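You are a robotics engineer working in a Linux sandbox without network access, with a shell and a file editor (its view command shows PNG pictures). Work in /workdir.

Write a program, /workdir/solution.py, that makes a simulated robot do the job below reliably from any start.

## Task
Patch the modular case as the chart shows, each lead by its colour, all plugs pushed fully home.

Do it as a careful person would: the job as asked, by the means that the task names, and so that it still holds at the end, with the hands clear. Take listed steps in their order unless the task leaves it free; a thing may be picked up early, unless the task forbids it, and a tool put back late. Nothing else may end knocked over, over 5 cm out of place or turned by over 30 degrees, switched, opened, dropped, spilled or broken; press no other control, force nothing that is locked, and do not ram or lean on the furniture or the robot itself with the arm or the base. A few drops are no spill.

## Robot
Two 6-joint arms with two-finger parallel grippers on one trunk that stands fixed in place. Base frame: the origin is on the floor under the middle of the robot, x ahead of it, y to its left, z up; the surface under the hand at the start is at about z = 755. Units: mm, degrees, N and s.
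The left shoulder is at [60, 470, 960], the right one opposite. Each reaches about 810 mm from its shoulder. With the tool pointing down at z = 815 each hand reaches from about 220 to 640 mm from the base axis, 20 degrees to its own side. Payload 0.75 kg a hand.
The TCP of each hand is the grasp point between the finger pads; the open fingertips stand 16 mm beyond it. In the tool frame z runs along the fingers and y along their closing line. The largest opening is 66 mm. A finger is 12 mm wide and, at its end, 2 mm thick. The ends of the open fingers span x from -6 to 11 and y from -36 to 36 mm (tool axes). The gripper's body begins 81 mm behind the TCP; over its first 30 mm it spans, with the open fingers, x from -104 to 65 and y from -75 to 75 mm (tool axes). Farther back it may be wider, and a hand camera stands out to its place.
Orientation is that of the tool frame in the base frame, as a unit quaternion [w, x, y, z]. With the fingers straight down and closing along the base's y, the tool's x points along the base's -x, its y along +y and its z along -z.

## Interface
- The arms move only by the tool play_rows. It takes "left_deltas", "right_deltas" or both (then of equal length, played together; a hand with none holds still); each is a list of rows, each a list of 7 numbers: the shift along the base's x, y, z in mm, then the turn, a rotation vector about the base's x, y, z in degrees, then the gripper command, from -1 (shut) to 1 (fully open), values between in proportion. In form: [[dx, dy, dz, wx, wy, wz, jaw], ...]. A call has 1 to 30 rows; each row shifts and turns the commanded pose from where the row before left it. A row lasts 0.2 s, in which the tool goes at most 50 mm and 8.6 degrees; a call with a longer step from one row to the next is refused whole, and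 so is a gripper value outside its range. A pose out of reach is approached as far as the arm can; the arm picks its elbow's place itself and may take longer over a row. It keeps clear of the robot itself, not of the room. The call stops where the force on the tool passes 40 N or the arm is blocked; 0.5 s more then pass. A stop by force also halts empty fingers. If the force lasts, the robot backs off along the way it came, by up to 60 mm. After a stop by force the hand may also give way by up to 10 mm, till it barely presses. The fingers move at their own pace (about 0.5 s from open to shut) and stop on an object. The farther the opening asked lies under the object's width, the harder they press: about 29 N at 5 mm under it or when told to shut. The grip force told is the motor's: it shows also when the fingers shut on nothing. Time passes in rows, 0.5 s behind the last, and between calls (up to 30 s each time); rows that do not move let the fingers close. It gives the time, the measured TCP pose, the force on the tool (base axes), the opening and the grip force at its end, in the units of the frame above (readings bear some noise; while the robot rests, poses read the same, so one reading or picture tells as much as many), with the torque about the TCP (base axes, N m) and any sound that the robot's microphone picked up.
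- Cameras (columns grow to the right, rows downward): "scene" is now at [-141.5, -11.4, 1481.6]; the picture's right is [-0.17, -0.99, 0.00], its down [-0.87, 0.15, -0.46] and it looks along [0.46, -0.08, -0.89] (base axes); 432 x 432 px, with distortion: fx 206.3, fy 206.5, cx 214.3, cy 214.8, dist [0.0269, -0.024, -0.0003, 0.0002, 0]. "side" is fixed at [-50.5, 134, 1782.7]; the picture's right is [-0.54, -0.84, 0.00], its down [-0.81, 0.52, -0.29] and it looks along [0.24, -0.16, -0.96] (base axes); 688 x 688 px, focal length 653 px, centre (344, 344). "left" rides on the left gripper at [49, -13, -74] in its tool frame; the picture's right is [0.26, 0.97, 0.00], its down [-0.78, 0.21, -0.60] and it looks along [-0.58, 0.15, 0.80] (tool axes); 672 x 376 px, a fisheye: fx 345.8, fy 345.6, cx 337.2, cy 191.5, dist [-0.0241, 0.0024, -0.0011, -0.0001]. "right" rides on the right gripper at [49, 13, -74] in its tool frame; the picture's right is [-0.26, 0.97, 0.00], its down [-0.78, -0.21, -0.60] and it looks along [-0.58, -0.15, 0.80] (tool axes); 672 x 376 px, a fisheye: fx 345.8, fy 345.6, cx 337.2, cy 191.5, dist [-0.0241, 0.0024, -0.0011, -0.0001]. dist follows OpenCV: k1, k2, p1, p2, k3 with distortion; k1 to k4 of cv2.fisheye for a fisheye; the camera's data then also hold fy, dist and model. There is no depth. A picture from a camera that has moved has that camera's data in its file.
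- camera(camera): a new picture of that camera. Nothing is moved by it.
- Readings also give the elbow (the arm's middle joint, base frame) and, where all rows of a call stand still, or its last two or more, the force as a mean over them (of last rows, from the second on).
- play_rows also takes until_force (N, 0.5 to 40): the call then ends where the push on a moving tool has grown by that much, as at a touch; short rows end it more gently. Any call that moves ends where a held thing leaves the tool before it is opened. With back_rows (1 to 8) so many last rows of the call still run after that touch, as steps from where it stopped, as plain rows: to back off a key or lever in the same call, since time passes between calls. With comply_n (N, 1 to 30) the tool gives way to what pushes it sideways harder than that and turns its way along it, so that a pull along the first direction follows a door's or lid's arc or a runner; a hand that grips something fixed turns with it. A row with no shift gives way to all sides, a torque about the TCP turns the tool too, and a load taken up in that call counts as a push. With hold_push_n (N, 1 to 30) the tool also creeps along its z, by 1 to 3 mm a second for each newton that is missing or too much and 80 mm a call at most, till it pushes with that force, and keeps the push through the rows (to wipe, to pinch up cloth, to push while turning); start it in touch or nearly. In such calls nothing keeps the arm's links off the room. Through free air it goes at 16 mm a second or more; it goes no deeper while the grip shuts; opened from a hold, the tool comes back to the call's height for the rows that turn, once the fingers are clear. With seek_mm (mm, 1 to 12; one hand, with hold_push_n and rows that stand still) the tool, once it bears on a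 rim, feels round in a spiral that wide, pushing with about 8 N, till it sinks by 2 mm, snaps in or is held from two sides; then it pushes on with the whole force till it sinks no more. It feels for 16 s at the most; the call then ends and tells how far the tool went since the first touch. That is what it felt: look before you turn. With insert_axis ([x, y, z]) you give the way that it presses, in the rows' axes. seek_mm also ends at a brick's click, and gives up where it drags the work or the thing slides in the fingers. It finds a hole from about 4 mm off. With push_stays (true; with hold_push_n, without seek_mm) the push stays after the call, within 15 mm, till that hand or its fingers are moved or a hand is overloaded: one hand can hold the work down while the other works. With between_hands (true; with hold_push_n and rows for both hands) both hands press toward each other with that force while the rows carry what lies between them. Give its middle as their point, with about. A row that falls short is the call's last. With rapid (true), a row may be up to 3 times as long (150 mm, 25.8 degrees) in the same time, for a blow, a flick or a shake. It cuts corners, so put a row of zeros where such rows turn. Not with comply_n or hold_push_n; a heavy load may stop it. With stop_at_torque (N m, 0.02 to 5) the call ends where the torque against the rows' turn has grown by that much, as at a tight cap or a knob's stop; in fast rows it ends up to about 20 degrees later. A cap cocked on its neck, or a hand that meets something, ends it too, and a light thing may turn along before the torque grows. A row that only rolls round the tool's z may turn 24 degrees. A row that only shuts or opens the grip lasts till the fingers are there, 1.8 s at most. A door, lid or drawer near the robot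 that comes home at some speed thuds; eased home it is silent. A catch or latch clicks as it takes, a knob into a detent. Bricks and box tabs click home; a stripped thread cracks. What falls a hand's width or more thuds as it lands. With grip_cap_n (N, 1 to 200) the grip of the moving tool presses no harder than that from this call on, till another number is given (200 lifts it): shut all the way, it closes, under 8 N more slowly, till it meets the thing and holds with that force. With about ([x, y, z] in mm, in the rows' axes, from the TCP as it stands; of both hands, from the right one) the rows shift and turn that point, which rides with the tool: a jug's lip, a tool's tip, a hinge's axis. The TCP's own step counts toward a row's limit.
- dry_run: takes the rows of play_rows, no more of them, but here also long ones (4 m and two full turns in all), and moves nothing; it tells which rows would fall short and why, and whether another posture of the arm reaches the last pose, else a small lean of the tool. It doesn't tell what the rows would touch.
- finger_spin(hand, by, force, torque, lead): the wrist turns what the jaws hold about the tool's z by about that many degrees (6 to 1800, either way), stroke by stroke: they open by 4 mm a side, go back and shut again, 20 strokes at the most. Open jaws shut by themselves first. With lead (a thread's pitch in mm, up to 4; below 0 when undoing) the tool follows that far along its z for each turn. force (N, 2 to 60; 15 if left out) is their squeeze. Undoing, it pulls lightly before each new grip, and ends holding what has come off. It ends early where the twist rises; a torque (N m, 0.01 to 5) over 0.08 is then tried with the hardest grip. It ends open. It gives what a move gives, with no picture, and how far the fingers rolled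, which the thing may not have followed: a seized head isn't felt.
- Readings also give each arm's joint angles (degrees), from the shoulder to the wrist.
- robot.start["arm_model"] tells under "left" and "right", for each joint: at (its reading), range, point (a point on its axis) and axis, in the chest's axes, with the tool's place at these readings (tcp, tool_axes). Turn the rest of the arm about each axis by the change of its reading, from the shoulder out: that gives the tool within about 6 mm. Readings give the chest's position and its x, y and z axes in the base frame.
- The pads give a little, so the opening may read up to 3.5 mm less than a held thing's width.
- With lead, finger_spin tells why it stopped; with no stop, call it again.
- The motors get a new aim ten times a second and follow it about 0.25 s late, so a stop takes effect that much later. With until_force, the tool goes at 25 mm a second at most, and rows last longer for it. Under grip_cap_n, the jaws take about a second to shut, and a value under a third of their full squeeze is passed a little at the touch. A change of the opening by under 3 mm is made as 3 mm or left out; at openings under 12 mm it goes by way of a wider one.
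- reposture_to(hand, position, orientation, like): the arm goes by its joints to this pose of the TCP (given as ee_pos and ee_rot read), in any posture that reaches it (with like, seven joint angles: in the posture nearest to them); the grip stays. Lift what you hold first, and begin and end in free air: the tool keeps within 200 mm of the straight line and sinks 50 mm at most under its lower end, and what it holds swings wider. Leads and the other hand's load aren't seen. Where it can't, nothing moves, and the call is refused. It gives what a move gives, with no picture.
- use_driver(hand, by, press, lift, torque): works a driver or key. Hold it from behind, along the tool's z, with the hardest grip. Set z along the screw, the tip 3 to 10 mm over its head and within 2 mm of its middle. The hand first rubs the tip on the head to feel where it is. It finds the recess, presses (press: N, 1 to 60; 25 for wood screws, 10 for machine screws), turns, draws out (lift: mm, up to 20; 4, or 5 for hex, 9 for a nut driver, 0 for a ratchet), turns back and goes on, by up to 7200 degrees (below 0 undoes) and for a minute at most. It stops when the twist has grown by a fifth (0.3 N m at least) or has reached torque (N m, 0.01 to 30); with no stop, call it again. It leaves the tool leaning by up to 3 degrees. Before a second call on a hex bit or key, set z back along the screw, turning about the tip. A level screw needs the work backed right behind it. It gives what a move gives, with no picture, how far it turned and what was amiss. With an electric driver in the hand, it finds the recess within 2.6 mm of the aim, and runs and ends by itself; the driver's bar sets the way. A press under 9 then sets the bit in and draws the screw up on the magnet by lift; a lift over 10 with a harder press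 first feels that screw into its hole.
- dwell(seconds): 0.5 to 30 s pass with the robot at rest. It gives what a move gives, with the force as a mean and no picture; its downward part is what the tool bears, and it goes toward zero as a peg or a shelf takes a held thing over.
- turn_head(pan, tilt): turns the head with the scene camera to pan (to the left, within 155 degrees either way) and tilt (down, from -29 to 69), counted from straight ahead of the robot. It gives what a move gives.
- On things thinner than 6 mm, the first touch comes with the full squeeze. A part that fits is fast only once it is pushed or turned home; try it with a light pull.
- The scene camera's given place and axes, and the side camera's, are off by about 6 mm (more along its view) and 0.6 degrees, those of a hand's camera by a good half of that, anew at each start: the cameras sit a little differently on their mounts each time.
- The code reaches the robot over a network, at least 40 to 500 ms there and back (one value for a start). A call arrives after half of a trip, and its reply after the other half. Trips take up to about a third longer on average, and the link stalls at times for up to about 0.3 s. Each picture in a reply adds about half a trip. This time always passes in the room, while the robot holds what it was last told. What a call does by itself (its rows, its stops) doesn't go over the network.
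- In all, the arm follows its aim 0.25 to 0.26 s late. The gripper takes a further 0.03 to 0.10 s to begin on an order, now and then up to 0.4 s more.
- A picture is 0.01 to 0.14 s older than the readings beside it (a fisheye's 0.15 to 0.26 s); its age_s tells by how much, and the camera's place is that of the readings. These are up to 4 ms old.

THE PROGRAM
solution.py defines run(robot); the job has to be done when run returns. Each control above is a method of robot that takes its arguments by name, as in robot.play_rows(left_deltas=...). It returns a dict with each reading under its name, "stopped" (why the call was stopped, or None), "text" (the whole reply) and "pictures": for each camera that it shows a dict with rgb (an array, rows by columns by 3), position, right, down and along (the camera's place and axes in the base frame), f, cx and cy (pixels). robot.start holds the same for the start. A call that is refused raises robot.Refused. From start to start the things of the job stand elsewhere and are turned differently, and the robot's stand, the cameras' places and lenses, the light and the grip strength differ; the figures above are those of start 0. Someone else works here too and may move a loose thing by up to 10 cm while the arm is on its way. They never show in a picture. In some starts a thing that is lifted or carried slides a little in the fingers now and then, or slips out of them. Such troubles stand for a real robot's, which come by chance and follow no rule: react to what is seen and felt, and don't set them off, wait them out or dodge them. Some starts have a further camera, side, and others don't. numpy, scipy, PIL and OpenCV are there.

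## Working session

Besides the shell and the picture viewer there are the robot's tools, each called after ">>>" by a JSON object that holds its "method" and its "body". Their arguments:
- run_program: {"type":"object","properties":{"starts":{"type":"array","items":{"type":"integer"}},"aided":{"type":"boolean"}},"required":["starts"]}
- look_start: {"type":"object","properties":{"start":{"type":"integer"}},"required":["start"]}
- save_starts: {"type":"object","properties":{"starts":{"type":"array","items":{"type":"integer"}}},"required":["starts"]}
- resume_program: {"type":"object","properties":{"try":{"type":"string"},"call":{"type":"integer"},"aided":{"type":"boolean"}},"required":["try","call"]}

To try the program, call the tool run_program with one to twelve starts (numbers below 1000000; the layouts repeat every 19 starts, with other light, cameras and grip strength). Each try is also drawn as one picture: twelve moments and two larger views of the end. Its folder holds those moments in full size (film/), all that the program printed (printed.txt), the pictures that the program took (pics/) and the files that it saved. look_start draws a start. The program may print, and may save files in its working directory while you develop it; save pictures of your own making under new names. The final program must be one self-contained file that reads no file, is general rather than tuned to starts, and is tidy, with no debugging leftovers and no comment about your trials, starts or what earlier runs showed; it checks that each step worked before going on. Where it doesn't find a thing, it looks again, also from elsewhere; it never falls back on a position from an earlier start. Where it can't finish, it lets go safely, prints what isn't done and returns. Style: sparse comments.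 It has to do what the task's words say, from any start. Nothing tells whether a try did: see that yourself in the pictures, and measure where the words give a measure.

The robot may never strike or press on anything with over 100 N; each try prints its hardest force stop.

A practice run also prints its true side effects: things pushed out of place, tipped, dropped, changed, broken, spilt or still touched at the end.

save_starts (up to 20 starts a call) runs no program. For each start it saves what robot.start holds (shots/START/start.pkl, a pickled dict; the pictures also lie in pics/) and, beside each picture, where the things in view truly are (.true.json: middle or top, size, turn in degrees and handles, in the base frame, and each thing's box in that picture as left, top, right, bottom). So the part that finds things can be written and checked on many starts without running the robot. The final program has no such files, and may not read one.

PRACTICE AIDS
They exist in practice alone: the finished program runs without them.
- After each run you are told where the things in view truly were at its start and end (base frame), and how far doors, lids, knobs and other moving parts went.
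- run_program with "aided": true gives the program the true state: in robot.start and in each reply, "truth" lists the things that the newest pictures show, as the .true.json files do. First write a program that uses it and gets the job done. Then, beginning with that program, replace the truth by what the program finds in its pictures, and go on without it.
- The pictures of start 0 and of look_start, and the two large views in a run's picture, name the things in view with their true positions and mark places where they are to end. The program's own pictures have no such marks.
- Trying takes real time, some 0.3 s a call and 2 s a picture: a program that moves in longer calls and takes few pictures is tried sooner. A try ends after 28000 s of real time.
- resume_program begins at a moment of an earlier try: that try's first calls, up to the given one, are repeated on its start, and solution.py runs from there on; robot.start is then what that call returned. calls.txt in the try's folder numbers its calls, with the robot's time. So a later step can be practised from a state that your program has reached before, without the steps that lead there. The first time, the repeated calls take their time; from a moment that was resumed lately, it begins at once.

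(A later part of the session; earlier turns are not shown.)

```bash
cd /workdir && cat src/g_job.py && cat dev.py e12.py mk.sh
```

```text
PICK_TILT, CARRY_SLANT = -25.0, 25.0
HANG_HEIGHT = 1165.0
HOME_DEPTH, PARKED_DEPTH = 29.0, 16.0
GOOD_GRIP = held_guess(CARRY_SLANT)
PAD = np.array([0.0, 0.0, 12.0])
HOLDING_WIDTH = 10.5


def gripping(R, point):
    return pose(R, point - R @ PAD)


def upright(plug, azimuth):
    """Tool axes that point the held plug straight down."""
    R = facing(azimuth, slant_of(plug))
    return turn(np.degrees(np.cross(R @ plug.axis, -UP))) @ R


class Job:
    def __init__(self, robot):
        self.rig = Rig(robot)
        self.arms = self.rig.arms
        self.held, self.sights, self.loose = {}, {}, {}

    # Getting to know the place

    def withdraw(self, *arms):
        self.rig.move({arm: pose(facing(-arm.sign * 40, 10), [230, arm.sign * 330, 1050]) for arm in arms})

    def find_case(self):
        for head in (None, (0, 60), (25, 55), (-25, 55), (0, 45)):
            if head:
                self.rig.robot.turn_head(pan=head[0], tilt=head[1])
                self.rig.resting = False
            view = self.rig.picture("scene")
            score, T = find_case(view, DESK_HEIGHT + CASE_HEIGHT)
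            if score > 0.68:
                return Panel(T, view)
        raise Setback("the case was not found")

    def panel_vantage(self, arm, azimuth, tilt, y, height):
        R = facing(arm.sign * azimuth, tilt)
        sight = R @ unit([-0.42, 0, 0.9])
        for y in range(y, y + 200, 20):
            T = pose(R, self.site.at(5, arm.sign * y, 0) + sight * height / sight[2] - R @ [49, 0, -74])
            T[2, 3] = max(T[2, 3], self.panel.T[2, 3] + 80)
            if self.site.merit(arm, T, FULL_OPENING) > 6:
                return T
        return None

    def calibrate(self, arm, views):
        """Shows the panel to the arm's camera from many postures."""
        used = 0
        for vantage in ((0, -5, 0, 220), (0, -20, 80, 190), (0, 15, 60, 190), (-70, 28, 30, 160), (-80, 0, 0, 170),
                        (-80, -20, 60, 180), (-45, -10, 60, 190), (45, -25, 80, 170), (90, -25, 90, 170)):
            T = self.panel_vantage(arm, *vantage)
            if T is None:
                continue
            self.rig.move({arm: T})
            view = self.rig.look(arm)
            views.append(view)
            if self.panel.register(view) or used and self.panel.locate(view, 8) >= 12:
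                used += self.calibration.add(view)
            if used >= 3:
                self.learn_panel(views)
        arm.cast = self.panel.cast([view for view in views if view.arm is arm])
        return used

    def learn_panel(self, views):
        for view in views:
            self.calibration.predict(view)
        self.panel.learn([view for view in views if self.panel.register(view)][:9])

    def prepare(self):
        self.withdraw(*self.arms)
        self.panel = self.find_case()
        self.site, self.calibration = Site(self.panel), Calibration(self.panel, self.arms)
        views = []
        for arm in sorted(self.arms, key=lambda arm: norm(arm.chain.shoulder - self.panel.T[:3, 3])):
            if self.calibrate(arm, views) < 4:
                raise Setback("the panel was not seen well enough")
            self.survey(arm, PALETTE)
            self.withdraw(arm)
        for view in views:
            self.calibration.predict(view)
        self.site.chart, marked = read_chart(views, self.panel.T)
        return marked

    # Picking a plug up

    def survey(self, arm, colours):
        """Notes the plugs that lie on the desk at the arm's end of the case."""
        self.rig.move({arm: pose(facing(arm.sign * 90, PICK_TILT), self.site.at(50, arm.sign * 310, 125))})
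        view = self.rig.look(arm)
        for colour in colours:
            found = lying_plugs(view, colour, self.site.desk, self.site.at(45, arm.sign * 280, 0), 200)
            self.loose[colour] = self.loose.get(colour, []) + found

    def pick_pose(self, plug):
        return gripping(facing(bearing(plug.axis) + 180, PICK_TILT), plug.centre - 2 * plug.axis)

    def easiest(self, plugs, arms):
        """Of plugs of one colour, an end of the likeliest lead, and the arm to take it with."""
        best = max(plugs, key=lambda p: p.score - norm(p.centre - self.panel.T[:3, 3]) / 2000)
        ends = [p for p in plugs if norm(p.centre - best.centre) < 200 and p.score > best.score - 0.1]
        merit, arm, plug = max(((self.site.merit(arm, self.pick_pose(p), 28) + p.score, arm, p) for p in ends for arm in arms),
                               key=lambda option: option[0])
        if merit < 1:
            raise Setback("the lead lies where no hand can take it")
        return arm, plug

    def fetch(self, colour):
        rig = self.rig
        for arm in self.arms:
            if not self.loose.get(colour):
                self.survey(arm, [colour])
                self.withdraw(arm)
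        if not self.loose.get(colour):
            raise Setback("the lead was not found")
        arm, plug = self.easiest(self.loose.pop(colour), self.arms)
        level, arm.opening, sights = plug.centre[2] - BODY_RADIUS, 28, []
        rig.move({arm: shifted(self.pick_pose(plug), UP * 130)})
        for height, reach in ((60, 40), (22, 15)):
            rig.settle(arm, shifted(self.pick_pose(plug), UP * height), within=4)
            view = rig.look(arm)
            found = [p for p in lying_plugs(view, colour, level, plug.centre, reach) if norm(p.centre - plug.centre) < 15]
            if not found:
                raise Setback("the plug is no longer where it was seen")
            plug = found[0]
            sights.append(Sight(view, colour))
        self.note("lying", arm, colour, plug)
        T = self.pick_pose(plug)
        for height in (9, 4, 1.5, 0):
            rig.move({arm: shifted(T, UP * height)}, speed=8)
            self.note("down", height, gap(arm.T, T), arm.force)
        self.grip(arm, plug)
        rig.shift(arm, UP * 45, speed=15)
        self.measure(arm)

    def grip(self, arm, plug):
        self.rig.jaws(arm, 0)
        if arm.width < HOLDING_WIDTH:
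            raise Setback("the fingers missed the plug")
        self.held[arm], self.sights[arm] = plug.moved(inv(arm.T)), []

    def release(self, arm):
        self.held.pop(arm, None)
        self.rig.jaws(arm, 26)

    def measure(self, arm, place=3.0, degrees=6.0):
        """Finds how the plug sits in the fingers, by earlier pictures too unless it has slid; gives the view."""
        view = self.rig.look(arm)
        sight = held_sight(view)
        plug = held_plug([sight], self.held[arm], place, degrees)
        if plug.score < 0.55:
            plug = best_of([plug] + [held_plug([sight], held_guess(slant), 6, 12) for slant in (20, 50)])
        sights, alone = self.sights[arm][-2:] + [sight], plug
        if len(sights) > 1:
            joint = held_plug(sights, self.held[arm], 1.5, 3)
            plug, sights = (joint, sights) if sight.rate(joint) > plug.score - 0.05 else (plug, [sight])
        self.note("held", arm, plug, alone, len(sights))
        if arm.width < HOLDING_WIDTH or plug.score < 0.36:
            raise Setback("the plug is not seen in the fingers")
        self.held[arm], self.sights[arm] = plug, sights
        return view

    def pivot(self, arm):
        """Swings the plug toward the fingers' direction by leaning its pin on the case's cheek."""
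        rig, out, extra = self.rig, self.panel.T[:3, 1] * arm.sign, 4.0
        for _ in range(3):
            plug = self.held[arm]
            start = slant_of(plug)
            if start < CARRY_SLANT + 7:
                return
            hinge = plug.centre + plug.axis * ((PAD - plug.centre) @ plug.axis)
            length = norm(plug.tip - hinge) - PIN_RADIUS
            ball = self.site.at(45, arm.sign * (PANEL_Y + PIN_RADIUS), -24)

            def leaning(share, back):
                tilt = min(start - CARRY_SLANT, 15) * (1 - share)
                swing = np.radians(start + (CARRY_SLANT - start) * share - tilt)
                R = facing(bearing(out), tilt)
                return pose(R, ball + (length * np.sin(swing) + back) * out + length * np.cos(swing) * UP - R @ hinge)

            rig.move({arm: shifted(leaning(0, 20), UP * 15)}, speed=20)
            rig.settle(arm, leaning(0, 5), within=2, speed=10)
            rig.follow({arm: [leaning(share, -extra) for share in np.linspace(0, 1, 10)]}, free=False)
            self.note("pivot", gap(arm.T, leaning(1, 0)), arm.force)
            rig.shift(arm, out * 25 + UP * 15, speed=12)
            self.held[arm], self.sights[arm] = Plug(hinge + GOOD_GRIP.axis * ((plug.centre - hinge) @ plug.axis), GOOD_GRIP.axis), []
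            self.measure(arm, 4, 10)
            extra += np.clip(0.4 * (slant_of(self.held[arm]) - CARRY_SLANT), 0, 4)

    # Taking the hanging end

    def station(self, holder):
        return np.array([min(135, self.panel.T[0, 3] - 175), holder.sign * 50, HANG_HEIGHT])

    def hang(self, holder):
        """Lifts the lead by its one end and lets the other end hang before the free hand."""
        rig, s, station = self.rig, holder.sign, self.station(holder)
        taker = rig.other(holder)
        taker.opening = FULL_OPENING
        goals = {taker: pose(facing(s * 80, 28), [station[0] - 10, -s * 130, 960])}
        if wrapped(bearing(-holder.T[:3, 0]) * s) > -20:
            over = holder.T[:2, 3] + [-20, s * 60]
            rig.move({holder: pose(facing(s * 90, 0), [*over, 900])}, speed=20)
            rig.move({holder: pose(facing(s * 60, 0), [*over, HANG_HEIGHT])}, speed=25, eased=True)
            rig.move(goals | {holder: pose(facing(-s * 20, 15), [station[0], s * 230, HANG_HEIGHT])}, eased=True)
            goals = {}
        else:
            rig.shift(holder, UP * (HANG_HEIGHT - holder.T[2, 3]), speed=15)
        rig.move({holder: pose(facing(-s * 80, slant_of(self.held[holder])), station)}, eased=True)
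        if goals:
            rig.move(goals)

    def take_hanging(self, taker, colour):
        rig, holder = self.rig, self.rig.other(taker)
        centre = holder.T[:3, 3] - 55 * unit(holder.T[:3, 0] * [1, 1, 0]) - 262 * UP
        plug = None
        for _ in range(12):
            before, plug = plug, hanging_plug(rig.look(taker), colour, centre, 70)
            self.note("hanging", taker, colour, plug, plug.centre - centre)
            if before and min(plug.score, before.score) > FOUND and norm((plug.centre - before.centre) * [1, 0.2, 1]) < 1.5:
                break
            rig.wait(0.9)
        else:
            raise Setback("the hanging plug was not seen at rest")
        azimuth = -taker.sign * 80
        side = -np.sign((plug.centre - centre) @ holder.T[:3, 1]) * np.sign(holder.T[:3, 1] @ turn(UP * azimuth)[:, 1])
        across, R = turn(UP * azimuth)[:, 1] * side, facing(azimuth, CARRY_SLANT + 2, 9 * side)

        def grasp(plug, back=0.0, aside=13.0):
            return shifted(gripping(R, plug.centre - 3 * plug.axis), -across * aside - unit(R[:, 2] * [1, 1, 0]) * back)

        sights = []
        for back, aside in ((70, 35), (45, -5)):
            rig.move({taker: grasp(plug, back, aside)}, speed=15)
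            view = rig.look(taker)
            sights.append(Sight(view, colour))
            plug = fit_plug(sights, plug, hanging_spread(plug, view.eye, 4, 8, 3, 4), first=6000, size=200, seeds=3)
            plug = best_of([plug, fit_plug(sights[-1:], plug, hanging_spread(plug, view.eye, 3, 4, 2, 3), first=4000, size=200, seeds=3)])
            self.note("near", taker, colour, plug)
        rig.move({taker: grasp(plug, 25)}, speed=10)
        rig.settle(taker, grasp(plug), within=1.5, speed=6)
        view = rig.look(taker)
        plug = fit_plug([Sight(view, colour)], plug, hanging_spread(plug, view.eye, 4, 4, 2, 3), first=6000, size=200, seeds=3)
        self.note("there", taker, colour, plug, plug.moved(inv(taker.T)).centre, side)
        self.grip(taker, plug)
        x = self.station(holder)[0] + 10
        rig.move({arm: pose(facing(-arm.sign * 70, 26), [x, arm.sign * 90, 960]) for arm in self.arms}, speed=15)
        self.measure(taker, 4, 8)
        self.measure(holder)

    # Plugging in

    def over_jack(self, plug, key, azimuth, height):
        """The tool's pose with the tip of the plug so high over a jack."""
        R = upright(plug, azimuth)
        return pose(R, self.panel.jack(key) + UP * height - R @ plug.tip)

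    def approach(self, arm, key):
        """The merit of the best way for an arm to plug a jack, and its azimuth."""
        def merit(azimuth):
            room = self.site.merit(arm, self.over_jack(self.held.get(arm, GOOD_GRIP), key, azimuth, -HOME_DEPTH), 26, key)
            return room - abs(azimuth + arm.sign * 70) / 20 * np.clip(room / 10, 0, 1)
        return max((merit(azimuth), azimuth) for azimuth in -arm.sign * np.arange(10, 125, 10))

    def enter(self, arm, key, azimuth):
        """Brings the pin's tip into a jack; gives how far the readings are off there."""
        rig, jack, drift = self.rig, self.panel.jack(key), np.zeros(3)

        def lower(height, **options):
            rig.move({arm: shifted(self.over_jack(self.held[arm], key, azimuth, height), -drift)}, **options)
            miss = apply(arm.T, self.held[arm].tip) + drift - jack
            self.note("lower", height, miss, arm.force, arm.heading)
            return miss

        for attempt in range(4):
            for height in (25, 10):
                lower(height, speed=12)
                view = self.measure(arm, 2, 3)
                view.slack = (1.5, 0.3)
                count = self.panel.locate(view, 5)
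                if count:
                    tip = apply(arm.T, self.held[arm].tip)
                    drift = apply(view.T @ inv(view.expected), tip) - tip
                self.note("drift", count, drift)
            for height in (6, 3, 2, 1.5, 1, 1):
                if norm(lower(height)[:2]) < 0.6 and height < 4:
                    break
            lower(-6, speed=3, free=False)
            self.measure(arm, 2, 3)
            depth = jack[2] - apply(arm.T, self.held[arm].tip)[2] - drift[2]
            self.note("entered", depth)
            if depth > 3:
                return drift
        raise Setback("the pin did not go into its jack")

    def insert(self, arm, colour, key, home=True):
        rig, jack = self.rig, self.panel.jack(key)
        merit, azimuth = self.approach(arm, key)
        self.note("insert", arm.side, colour, key, azimuth, merit, home)
        other, goals = rig.other(arm), {arm: self.over_jack(self.held[arm], key, azimuth, 100)}
        if other in self.held:
            goals[other] = pose(facing(-other.sign * 65, 26), [self.panel.T[0, 3] - 125, jack[1] + other.sign * 150, 915])
        rig.move(goals, speed=20)
        drift = self.enter(arm, key, azimuth)
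        rig.heard = ""
        for depth in (15, 22, 27, 30, 32, 34, 36) if home else (PARKED_DEPTH,):
            rig.move({arm: shifted(self.over_jack(self.held[arm], key, azimuth, -depth), -drift)}, speed=4, free=False)
            self.note("push", depth, apply(arm.T, self.held[arm].tip) + drift - jack, arm.force, rig.heard)
            if rig.heard:
                break
        self.measure(arm)
        self.release(arm)
        self.site.seated[key] = colour
        rig.shift(arm, -arm.T[:3, 2] * 45, speed=10)
        plug = standing_plug(Sight(rig.look(arm), colour), jack - drift, HOME_DEPTH if home else PARKED_DEPTH)
        self.note("standing", arm, colour, plug, plug.tip + drift - jack)
        rig.shift(arm, -arm.T[:3, 2] * 110, speed=20)
        self.withdraw(arm)

    def unplug(self, arm, colour, key, depth):
        rig, jack = self.rig, self.panel.jack(key)
        azimuth = self.approach(arm, key)[1]
        T, arm.opening = self.over_jack(GOOD_GRIP, key, azimuth, -depth), 28
        rig.move({arm: shifted(T, -T[:3, 2] * 150)})
        rig.move({arm: shifted(T, -T[:3, 2] * 45)}, speed=15)
        plug = standing_plug(Sight(rig.look(arm), colour), jack, depth, 3)
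        self.note("standing", arm, colour, plug, plug.tip - jack)
        if plug.score < FOUND - 0.05:
            del self.site.seated[key]
            raise Setback("the plug is not in its jack")
        T = shifted(T, plug.centre - apply(T, GOOD_GRIP.centre))
        for back in (10, 3, 0):
            rig.move({arm: shifted(T, -T[:3, 2] * back)}, speed=8)
        self.grip(arm, plug)
        del self.site.seated[key]
        rig.shift(arm, UP * (depth + 10), speed=5, free=False)
        rig.shift(arm, UP * 70, speed=15)
        self.measure(arm)

    # One lead

    def spare_jack(self, keys):
        """A free jack that both arms reach, in which one can leave a plug for the other."""
        def merit(key):
            far = max(norm(JACKS[key] - JACKS[other]) for other in keys)
            return min(*(self.approach(arm, key)[0] for arm in self.arms), 12) - far / 60
        return max((key for key in JACKS if key not in self.site.seated and key not in keys), key=merit)

    def advance(self, colour, keys):
        """Takes the next step for a lead, by where its two ends are."""
        placed = [key for key, c in self.site.seated.items() if c == colour]
        todo = sorted((key for key in keys if key not in placed), key=lambda key: key[1])
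        holders = [arm for arm in self.arms if arm in self.held]
        loose = 2 - len(holders) - len(placed)
        if loose == 2:
            self.fetch(colour)
        elif loose == 1 and holders:
            self.pivot(holders[0])
            self.hang(holders[0])
            self.take_hanging(self.rig.other(holders[0]), colour)
        elif not holders:
            key = min(placed, key=lambda key: key in keys)
            arm = max(self.arms, key=lambda arm: min(self.approach(arm, k)[0] for k in ([key] if loose else [key] + todo)))
            self.unplug(arm, colour, key, HOME_DEPTH if key in keys else PARKED_DEPTH)
        else:
            if len(holders) < len(todo):
                todo = [min(todo, key=lambda key: norm(JACKS[key] - JACKS[placed[0]]))]
            plans = sorted(((self.approach(arm, key)[0], arm, key) for arm, key in zip(holders, todo)), key=lambda plan: plan[0])
            merit, arm, key = plans[0]
            if merit < 2:
                self.insert(arm, colour, self.spare_jack(keys), home=False)
            else:
                self.insert(arm, colour, key)

    def recover(self):
        """Gets the hands into free air and finds out what they still hold."""
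        for arm in self.arms:
            if arm not in self.held or arm.width < HOLDING_WIDTH:
                self.release(arm)
            self.rig.shift(arm, UP * max(self.panel.T[2, 3] + 140 - arm.T[2, 3], 0), speed=12)
        for arm in self.arms:
            if arm not in self.held:
                self.withdraw(arm)

    def patch(self, colour, keys):
        setbacks = 0
        while any(self.site.seated.get(key) != colour for key in keys):
            self.note("state", colour, keys)
            try:
                self.advance(colour, keys)
            except Setback as setback:
                print(f"{colour} lead: {setback}")
                setbacks += 1
                if setbacks > 3:
                    raise
                self.recover()

    def work(self, marked):
        def turn_to_go(colour):
            return sum(row for row, _ in marked[colour]), norm(np.subtract(*(JACKS[key] for key in marked[colour])))
        for colour in sorted(marked, key=turn_to_go):
            self.patch(colour, marked[colour])


import pickle,time
np.set_printoptions(precision=1,suppress=True,linewidth=200)
LOG=[]; DEV=dict(truth=None,verbose=True)
class Spy:
    def __init__(s,robot): s._r=robot; s.start=robot.start; s.Refused=robot.Refused; s.n=0; s.t=0; DEV['truth']=robot.start.get('truth'); DEV['spy']=s
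    def __getattr__(s,name):
        def call(**kw):
            L=getattr(s._r,name)(**kw); s.n+=1; s.t=L.get('time',s.t)
            if name=='camera':
                DEV['truth']=L.get('truth'); DEV['shot']=L['pictures'][kw['camera']]
            else:
                extra=[l[:230] for l in L['text'].split('\n') if not l.startswith(('time','left_','right_','chest','head','left joints','right joints','stops so far'))]
                if extra: print(f'   >>#{s.n}',extra)
            return L
        return call
_move,_look,_jaws=Rig.move,Rig.look,Rig.jaws
def move(s,goals,*a,**k):
    r=_move(s,goals,*a,**k)
    if DEV['verbose']:
        for arm,T in goals.items(): print(f"#{s.robot.n} t={s.robot.t} {arm.side[0]} {arm.T[:3,3]} miss={gap(arm.T,T)} F={arm.force} w={arm.width} q={arm.q.round().astype(int)}")
    return r
def note(cam,v,rig,**kw):
    sh=dict(DEV['shot']); sh['jpg']=cv2.imencode('.jpg',sh.pop('rgb')[...,::-1],[cv2.IMWRITE_JPEG_QUALITY,98,cv2.IMWRITE_JPEG_SAMPLING_FACTOR,cv2.IMWRITE_JPEG_SAMPLING_FACTOR_444])[1]
    import traceback; who=[f.name for f in traceback.extract_stack()[:-2]][-3:]
    LOG.append(dict(cam=cam,name='/'.join(who),shot=sh,T=v.T.copy(),T0=v.T.copy(),call=rig.robot.n,time=rig.robot.t,truth=DEV['truth'],arms={a.side:dict(T=a.T,q=a.q,bias=a.bias,mount=a.mount,width=a.width,opening=a.opening,cast=getattr(a,'cast',None)) for a in rig.arms},**kw))
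    if 0: print(f'   pic {len(LOG)-1} {cam} {who[-1]}')
def look(s,arm):
    v=_look(s,arm); note(arm.side,v,s); return v
def fmt(p): return f'[{p.score:.2f} c={p.centre} ax={p.axis.round(2).tolist()}]'
def vs_truth(p,colour):
    P=true_plugs(colour)
    if not P: return ''
    c,d,tilt=min(P,key=lambda k:norm(k[0]-p.centre)); return f'| T z={c[2]:.0f} err={p.centre+10*p.axis-c} tilt {angle(p.axis,-UP):.1f}/{tilt}'+('' if d is None else f' dir {angle(d,p.axis):.1f}')
class Pk(pickle.Pickler):
    def persistent_id(s,o):
        if isinstance(o,type) and globals().get(o.__name__) is o and o.__module__==Job.__module__: return o.__name__
        if isinstance(o,Spy): return 'spy'
class Upk(pickle.Unpickler):
    def persistent_load(s,n): return DEV['spy'] if n=='spy' else globals()[n]
def checkpoint(j):
    keep=j.sights; j.sights={a:[] for a in keep}
    with open(f'ck_{j.rig.robot.n}.pkl','wb') as f: Pk(f).dump(j)
    j.sights=keep
def jnote(s,what,*a):
    head=f'#{s.rig.robot.n} t={s.rig.robot.t:.0f} p{len(LOG)-1} {what}'
    if what=='state':
        DEV['colour']=a[0]; checkpoint(s); print(head,a[0],[x.side[0] for x in s.held],[k for k,c in s.site.seated.items() if c==a[0]])
    elif what=='held':
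        arm,p,alone,n=a; colour=DEV['colour']; w=p.moved(arm.T); LOG[-1]['plug']=(w.centre,w.axis); LOG[-1]['colour']=colour; LOG[-1]['inhand']=(p.centre,p.axis)
        print(head,arm.side[0],f'{p.score:.2f} n{n} slant {slant_of(p):.1f} c={p.centre} tip={p.tip} (alone {alone.score:.2f} {slant_of(alone):.1f} {norm(alone.tip-p.tip):.1f}) w={arm.width}',vs_truth(w,colour))
    elif what in('hanging','near','there','lying','standing'):
        arm,colour,p=a[:3]; LOG[-1]['plug']=(p.centre,p.axis); LOG[-1]['colour']=colour; print(head,fmt(p),vs_truth(p,colour),*a[3:])
    else: print(head,*a)
Job.note=jnote
def jaws(s,arm,o):
    _jaws(s,arm,o)
    if DEV['verbose']: print(f'#{s.robot.n} jaws {arm.side[0]} {o} -> {arm.width}')
Rig.move,Rig.look,Rig.jaws=move,look,jaws
def snap(rig,cam):
    v=View(rig.robot.camera(camera=cam)['pictures'][cam]); note(cam,v,rig); return v
def dump():
    pickle.dump(LOG,open('log.pkl','wb'))
def true_plugs(name):
    P=[t for t in DEV['truth'] or [] if t['name']==name+' modular plug']; L=[t for t in DEV['truth'] or [] if t['name']==name+' modular lead']
    out=[]
    for t in P:
        c=np.array(t['centre']); d=None
        if L:
            rear=min(np.array(L[0]['corners']),key=lambda k:abs(norm(k-c)-33))
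            if abs(norm(rear-c)-33)<3: d=unit(c-rear)
        out.append((c,d,t['tilt']))
    return out
def tr(name): print('   T',name,[(c,None if d is None else d.round(2).tolist(),t) for c,d,t in true_plugs(name)])
_follow=Rig.follow; STEPS=[]
def follow(s,paths,*a,**k):
    pre={arm:(arm.q.copy(),arm.heading.copy(),arm.aim.copy(),arm.chain.inverse(p[-1],arm.q+arm.bias)-arm.bias) for arm,p in paths.items()}
    try: return _follow(s,paths,*a,**k)
    finally:
        for arm,(q,h,aim,goal) in pre.items(): STEPS.append(dict(n=s.robot.n,side=arm.side,q0=q,h0=h,aim0=aim,goal=goal,q1=arm.q.copy(),h1=arm.heading.copy(),free=k.get('free',True),rows=len(paths[arm]),F=arm.force))
Rig.follow=follow
class Tee:
    def __init__(s): s.f=open('out.txt','w')
    def write(s,t): s.f.write(t); s.f.flush()
    def flush(s): pass
RESUME=None
def run(robot):
    import sys,traceback
    t0=time.time(); DEV['verbose']=False; spy=Spy(robot); old=sys.stdout; sys.stdout=Tee(); end='ok'
    try:
        if RESUME: j=Upk(open(RESUME,'rb')).load(); spy.n=int(RESUME.split('_')[-1][:-4]); j.rig.resting=False
        else: j=Job(spy)
        main(j)
    except Setback as e: end=f'SETBACK {e}'
    except Exception: end=traceback.format_exc()[-600:]
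    finally: print(end); sys.stdout=old; dump(); pickle.dump(STEPS,open('steps.pkl','wb')); print(end,'sim',spy.t,'wall',round(time.time()-t0))
def main(j):
    j.marked=marked=j.prepare(); print(marked,j.panel.T[:3,3])
    print({c:[fmt(p) for p in P] for c,P in j.loose.items()})
    j.work({c:marked[c] for c in ('orange','white')})
    snap(j.rig,'scene')
#!/bin/bash
cat src/[a-y]_*.py "$@" > solution.py
```

```bash
cd /workdir && cat src/d_plug.py src/f_site.py
```

```text
# Tints of the lead colours against the panel's mean, as (hue in degrees, strength).
PALETTE = {"red": (26, 0.85), "orange": (62, 0.6), "yellow": (86, 0.75), "green": (158, 0.42),
           "blue": (-119, 0.62), "purple": (-40, 0.5), "white": (-100, 0.06)}
BODY_RADIUS, BODY_END, PIN_RADIUS, PIN_END = 7.0, 15.0, 3.0, 45.0
FOUND = 0.43
FINGER = np.array([[x * w, y, z] for x in (-1, 1) for w, y, z in ((4.5, 0, 17), (4.5, 2, 17), (28, 9, -54), (28, 34, -54))])


def hue(colour):
    return np.array([np.cos(np.radians(PALETTE[colour][0])), np.sin(np.radians(PALETTE[colour][0]))])


def colour_named(tint):
    def distance(colour):
        strength = PALETTE[colour][1]
        return norm(tint - hue(colour) * np.clip(tint @ hue(colour), 0.7 * strength, 2.5 * strength))
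    return min(PALETTE, key=distance)


def finger_mask(view, sides=(-1, 1)):
    mask = np.zeros(view.rgb.shape[:2], np.uint8)
    for side in sides:
        corners = (FINGER + [0, view.width / 2, 0]) * [1, side, 1]
        edges = np.linspace(corners[:, None], corners[None], 8).reshape(-1, 3)
        cv2.fillConvexPoly(mask, cv2.convexHull(np.int32(view.project(edges, view.arm.mount))), 1)
    return cv2.dilate(mask, np.ones((5, 5), np.uint8))


def features(view):
    """Per pixel: log brightness, two tints, and whether the fingers leave it free."""
    rgb = cv2.GaussianBlur(view.rgb.astype(np.float32), (0, 0), 0.7)
    free = 1 - finger_mask(view)
    free[[0, -1]] = free[:, [0, -1]] = 0
    return np.dstack([0.7 * np.log(rgb.mean(2) + 20), tints(rgb) - view.arm.cast, free]).astype(np.float32)


class Sight:
    """A view prepared for fitting plugs: its edges by direction and, if a colour is given, where that stands out."""

    def __init__(self, view, colour=None, fingers=(-1, 1)):
        rgb = view.rgb.astype(np.float32)
        image = np.dstack([np.log(rgb.mean(2) + 30), 0.8 * tints(rgb)]).astype(np.float32)
        y, x = np.mgrid[-5:6, -5:6]
        maps = []
        for a in np.arange(12) * np.pi / 12:
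            across, along = x * np.cos(a) + y * np.sin(a), y * np.cos(a) - x * np.sin(a)
            kernel = across * np.exp(-(across / 0.9) ** 2 / 2 - (along / 2.2) ** 2 / 2)
            maps.append(np.linalg.norm(cv2.filter2D(image, -1, kernel / (kernel * across).sum()), axis=2))
        maps = np.minimum(maps / (2 * cv2.GaussianBlur(np.max(maps, 0), (0, 0), 2.5) + 0.016), 1)
        self.free = 1 - finger_mask(view, fingers)
        self.free[[0, -1]] = self.free[:, [0, -1]] = 0
        self.sharp = np.concatenate(np.where(self.free, maps, 0.27) * 255).astype(np.uint8)
        self.wide = cv2.blur(cv2.dilate(self.sharp, np.ones((3, 3), np.uint8)), (3, 3))
        self.view, self.colour = view, colour
        if colour:
            direction = [1, 0, 0] if colour == "white" else [0, *hue(colour)]
            self.response = np.dstack([features(view)[..., :3] @ direction, self.free]).astype(np.float32)

    def score(self, outline, centres, axes, tolerance=0.0):
        """How well each of these plugs' outlines agrees with the picture, allowing for so many mm."""
        view, (points, tangents, weights), height = self.view, outline, len(self.free)
        centre, axis = centres.mean(0, keepdims=True), unit(axes.mean(0, keepdims=True))
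        mean = view.project(placed(points, view.eye, centre, axis))[0]
        normals = unit(view.project(placed(points + 0.1 * tangents, view.eye, centre, axis))[0] - mean) @ [[0, 1], [-1, 0]]
        normals *= np.sign((normals * (mean - view.project(centre))).sum(1, keepdims=True))
        pixels = view.project(placed(points, view.eye, centres, axes))
        layer = np.round(np.arctan2(normals[:, 1], normals[:, 0]) * 12 / np.pi) % 12
        stacked = np.stack([pixels[..., 0], np.clip(pixels[..., 1], 0, height - 1) + layer * height], -1)
        score = view.sample(stacked, self.sharp if tolerance < 0.5 else self.wide) @ weights / 255
        if not self.colour:
            return score
        body = points[:, 0] <= BODY_END
        band_px = max(1.5, min(tolerance, 3.5) * view.f[0] / norm(centre - view.eye))
        inner, outer = (view.sample((pixels + k * band_px * normals)[:, body], self.response) for k in (-1, 1))
        step, seen = inner[..., 0] - outer[..., 0], inner[..., 1] * outer[..., 1]
        return 0.65 * score + 0.35 * (seen * step / (np.abs(step) + 0.1) + (1 - seen) * 0.25).mean(1)

    def rate(self, plug):
        return float(self.score(plug.outline(self.view.eye), plug.centre[None], plug.axis[None])[0])


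class Plug:
    """centre: the middle of the coloured body; axis: toward the pin's tip."""

    def __init__(self, centre, axis, score=0.0):
        self.centre, self.axis, self.score = np.array(centre, float), unit(axis), score

    @property
    def tip(self):
        return self.centre + PIN_END * self.axis

    def moved(self, T):
        return Plug(apply(T, self.centre), T[:3, :3] @ self.axis, self.score)

    def tint(self, view):
        uv = view.project(self.centre + np.arange(-8, 13, 2)[:, None] * self.axis)
        return np.median(tints(view.sample(uv[None])[0].astype(float)), 0) - view.arm.cast

    def outline(self, eye):
        """The edges that an eye sees, as points and tangents (along, toward the eye, across) with weights."""
        ahead = (eye - self.centre) @ self.axis
        arcs = [(-25, 2.7, (0, 40), 1), (-14.8, 6.5, (0, 20, 40, 60), 1), (15, 6.8, (7, 22, 37, 51, 66), 1.3)]
        if ahead < -25:
            arcs += [(-15.2, 4.1, (17, 50), 1), (-14.8, 6.5, (110, 130), 1)]
        if ahead > 25:
            arcs += [(15, 3, (25,), 1), (15, 6.8, (110, 130), 1)]
        rows = [(t, r * np.cos(a), r * np.sin(a), 0, -np.sin(a), np.cos(a), weight)
                for t, r, angles, weight in arcs for a in np.radians(angles)]
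        rows += [(t, 0, 6.24 + 0.14 * t, 1, 0, 0.14, 0.7) for t in (-24, -22, -20, -18)]
        rows += [(t, 0, 6.9, 1, 0, 0, 0.5) for t in range(-12, 13, 4)]
        rows += [(t, 0, PIN_RADIUS, 1, 0, 0, 0.6) for t in np.linspace(25, 41, 6)]
        middle = PIN_END - PIN_RADIUS
        end = unit([norm(np.cross(eye - self.centre, self.axis)), middle - ahead])
        rows += [(*([middle, 0] + out * end), across, *(-lean * end), 1, 2) for out, across, lean in ((2.9, 0.7, 0.2), (2.3, 2, 0.7))]
        rows = np.r_[rows, np.array(rows) * [1, 1, -1, 1, 1, -1, 1]]
        return rows[:, :3], rows[:, 3:6], rows[:, 6] / rows[:, 6].sum()


def placed(points, eye, centres, axes):
    """An outline's points for each of several plugs."""
    across = unit(np.cross(axes, eye - centres))
    return centres[:, None] + points @ np.stack([axes, np.cross(across, axes), across], 1)


def fit_plug(sights, guess, spread, **effort):
    """The plug whose outline fits the sights best; spread: rows of one-sigma changes of centre and axis."""
    spread = np.array(spread, float)
    levers = np.hypot(np.linalg.norm(spread[:, :3], axis=1), 15 * np.linalg.norm(spread[:, 3:], axis=1))
    outlines = [guess.outline(sight.view.eye) for sight in sights]

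    def rate(z, tolerance):
        centres, axes = guess.centre + z @ spread[:, :3], unit(guess.axis + z @ spread[:, 3:])
        return np.mean([sight.score(outline, centres, axes, tolerance) for sight, outline in zip(sights, outlines)], 0)

    score, z = search(rate, levers, **effort)
    return Plug(guess.centre + z @ spread[:, :3], guess.axis + z @ spread[:, 3:], score)


def lying_spread(plug, place, degrees):
    yaw = np.cross(UP, plug.axis) * np.radians(degrees)
    return [[place, 0, 0, 0, 0, 0], [0, place, 0, 0, 0, 0], [0, 0, 0.5, 0, 0, 0], [0, 0, 0, *yaw]]


def hanging_spread(plug, eye, across, depth, height, degrees):
    away = unit((plug.centre - eye) * [1, 1, 0])
    side, tip = np.cross(UP, away), np.radians(degrees)
    return [[*(side * across), 0, 0, 0], [*(unit(plug.centre - eye) * depth), 0, 0, 0], [0, 0, height, 0, 0, 0],
            [0, 0, 0, *(side * tip)], [0, 0, 0, *(away * tip)]]


def plug_template(yaw, step):
    reach = int(30 / step)
    x, y = np.mgrid[-reach:reach + 1, -reach:reach + 1] * -step
    t, s = x * np.cos(yaw) + y * np.sin(yaw), np.abs(y * np.cos(yaw) - x * np.sin(yaw))
    shape = s < np.interp(t, [-30, -25, -15.1, -15, 15, 15.1], [2, 2.7, 4.3, 7, 7, 0])
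    around = (s < 14) & (np.abs(t) < 24) & ~shape
    return (shape / shape.sum() - around / around.sum()).astype(np.float32)


def plug_guesses(sight, frame, reach, yaws):
    """Places in a frame's xy plane where the picture shows a plug-sized patch of the colour."""
    sheet, yaws = Sheet(frame, (-reach, reach), (-reach, reach), 1.5), np.radians(yaws)
    response, free = np.moveaxis(sheet.render(sight.view, sight.response)[0], 2, 0).copy()
    maps = np.array([cv2.filter2D(response, -1, plug_template(yaw, sheet.step)) for yaw in yaws])
    for r, c, _ in peaks(maps.max(0) * (free > 0.5), 0.04, 13, 12):
        yaw = yaws[maps[:, round(r), round(c)].argmax()]
        guess = Plug(sheet.world([r, c]), frame[:3, :2] @ [np.cos(yaw), np.sin(yaw)])
        if colour_named(guess.tint(sight.view)) == sight.colour:
            yield guess


def lying_plugs(view, colour, level, centre, reach):
    """Plugs of a colour that lie on a level surface near a place, best first."""
    sight, plugs = Sight(view, colour), []
    frame = pose(np.eye(3), [*centre[:2], level + BODY_RADIUS])
    for guess in plug_guesses(sight, frame, reach, range(0, 360, 12)):
        ways = [Plug(guess.centre, way * guess.axis) for way in (1, -1)]
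        plugs.append(best_of(fit_plug([sight], p, lying_spread(p, 2.5, 7), first=800, size=100, seeds=2, rounds=7) for p in ways))
    plugs = sorted((p for p in plugs if p.score > FOUND), key=lambda p: -p.score)
    return [p for i, p in enumerate(plugs) if all(norm(p.centre - other.centre) > 12 for other in plugs[:i])]


def hanging_plug(view, colour, centre, reach):
    sight, toward = Sight(view, colour), unit((view.eye - centre) * [1, 1, 0])
    frame = pose(np.array([UP, np.cross(toward, UP), toward]).T, centre)
    guesses = itertools.islice(plug_guesses(sight, frame, reach, range(156, 205, 8)), 4)
    return best_of(fit_plug([sight], p, hanging_spread(p, view.eye, 2, 15, 3, 5), first=4000, size=150, seeds=3) for p in guesses)


def standing_plug(sight, jack, depth, play=1.0):
    """The plug in a jack, looked for with its tip about so deep under the panel."""
    guess, tip = Plug(jack + UP * (PIN_END - depth), -UP), np.radians(play)
    spread = [[0, 0, 6, 0, 0, 0], [0.6, 0, 0, 0, 0, 0], [0, 0.6, 0, 0, 0, 0], [-20 * tip, 0, 0, tip, 0, 0], [0, -20 * tip, 0, 0, tip, 0]]
    return fit_plug([sight], guess, spread, first=2000, size=150, seeds=3)


def best_of(plugs):
    return max(plugs, key=lambda p: p.score, default=Plug(np.zeros(3), -UP))


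def held_guess(slant, x=1.0, z=13.0):
    return Plug([x, 0, z], [np.sin(np.radians(slant)), 0, np.cos(np.radians(slant))])


def slant_of(plug):
    """The angle of a held plug from the fingers' direction, toward the camera."""
    return float(np.degrees(np.arctan2(plug.axis[0], plug.axis[2])))


def held_sight(view):
    """What a hand's camera sees between its fingers, in tool axes."""
    own = copy.copy(view)
    own.T = view.arm.mount
    return Sight(own, fingers=(-view.arm.sign,))


def held_plug(sights, guess, place=5.0, degrees=10.0):
    """The plug between the fingers, in tool axes."""
    guess = Plug(guess.centre * [1, 0, 1], guess.axis * [1, 0, 1])
    pitch = np.cross([0, 1, 0], guess.axis) * np.radians(degrees)
    spread = [[place, 0, 0, 0, 0, 0], [0, 0, place, 0, 0, 0], [0, 0.5, 0, 0, 0, 0], [0, 0, 0, *pitch], [0, 0, 0, 0, 0.015, 0]]
    return fit_plug(sights, guess, spread, first=10000, size=200, seeds=4, rounds=10)


DESK_HEIGHT = 755.0
PLATFORM_EDGE, PLATFORM_TOP, PLATFORM_UNDERSIDE = 177.0, 833.0, 773.0


def box_points(x, y, z, step=12):
    axes = [np.linspace(low, high, max(2, int((high - low) / step) + 1)) for low, high in (x, y, z)]
    points = np.stack(np.meshgrid(*axes), -1).reshape(-1, 3)
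    return points[((points == points.min(0)) | (points == points.max(0))).any(1)]


def box_distance(points, x, y, z):
    low, high = np.array([x, y, z]).T
    over = np.maximum(low - points, points - high)
    return np.linalg.norm(np.maximum(over, 0), axis=1) + np.minimum(over.max(1), 0)


HAND_BODY = np.r_[box_points((-29, 21), (-75, 75), (-145, -81)), box_points((-104, -45), (-25, 25), (-150, -105)),
                  box_points((-38, 38), (-38, 38), (-240, -145), 25)]
CAMERA_BODY = box_points((-15, 16), (-14, 14), (-14, 13))
FINGER_BODY = np.linspace(FINGER[[0, 1, 4, 5]], FINGER[[2, 3, 6, 7]], 9).reshape(-1, 3)


def hand_points(arm, T, opening):
    finger = FINGER_BODY + [0, opening / 2, 0]
    return apply(T, np.r_[finger, finger * [1, -1, 1], CAMERA_BODY + arm.mount[:3, 3], HAND_BODY])


class Site:
    """What stands around the hands: desk, platform, case, chart and the plugs already seated."""

    def __init__(self, panel):
        self.panel, self.chart = panel, panel.T @ CHART_BEHIND_CASE
        self.seated = {}

    @property
    def desk(self):
        return self.panel.T[2, 3] - CASE_HEIGHT

    def at(self, x, y, z):
        return apply(self.panel.T, [x, y, z])

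    def local(self, point):
        return apply(inv(self.panel.T), point)

    def clearance(self, points, but=None):
        """Distance of the points from everything but the surface that they work on."""
        local = self.local(points)
        gaps = [box_distance(points, (-400, PLATFORM_EDGE), (-700, 700), (PLATFORM_UNDERSIDE, PLATFORM_TOP)),
                box_distance(local, (PANEL_X[0], PANEL_X[1] + 10), (-PANEL_Y, PANEL_Y), (-CASE_HEIGHT, 3)),
                box_distance(apply(inv(self.chart), points), (-130, CHART_TOP), (-CHART_HALF_WIDTH, CHART_HALF_WIDTH), (-40, 0)),
                points[:, 2] - self.desk]
        gaps = [g[2 * len(FINGER_BODY):] for g in gaps] + [g[:2 * len(FINGER_BODY)] + 12 for g in gaps]
        for key in self.seated.keys() - {but}:
            off = local - JACKS[key]
            gaps.append(np.hypot(np.hypot(off[:, 0], off[:, 1]), np.maximum(off[:, 2] - 42, 0)) - BODY_RADIUS + 6)
        return min(g.min() for g in gaps)

    def merit(self, arm, T, opening, but=None):
        """How much room there is at a pose, for the hand and in the joints; below 0 if there is none."""
        q = arm.chain.posture(T)
        if q is None:
            return -100.0
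        return min(self.clearance(hand_points(arm, T, opening), but), (590 - arm.chain.stretch(T)) * 0.6,
                   q[4] - 8, 165 - abs(q[5]), 20)
```

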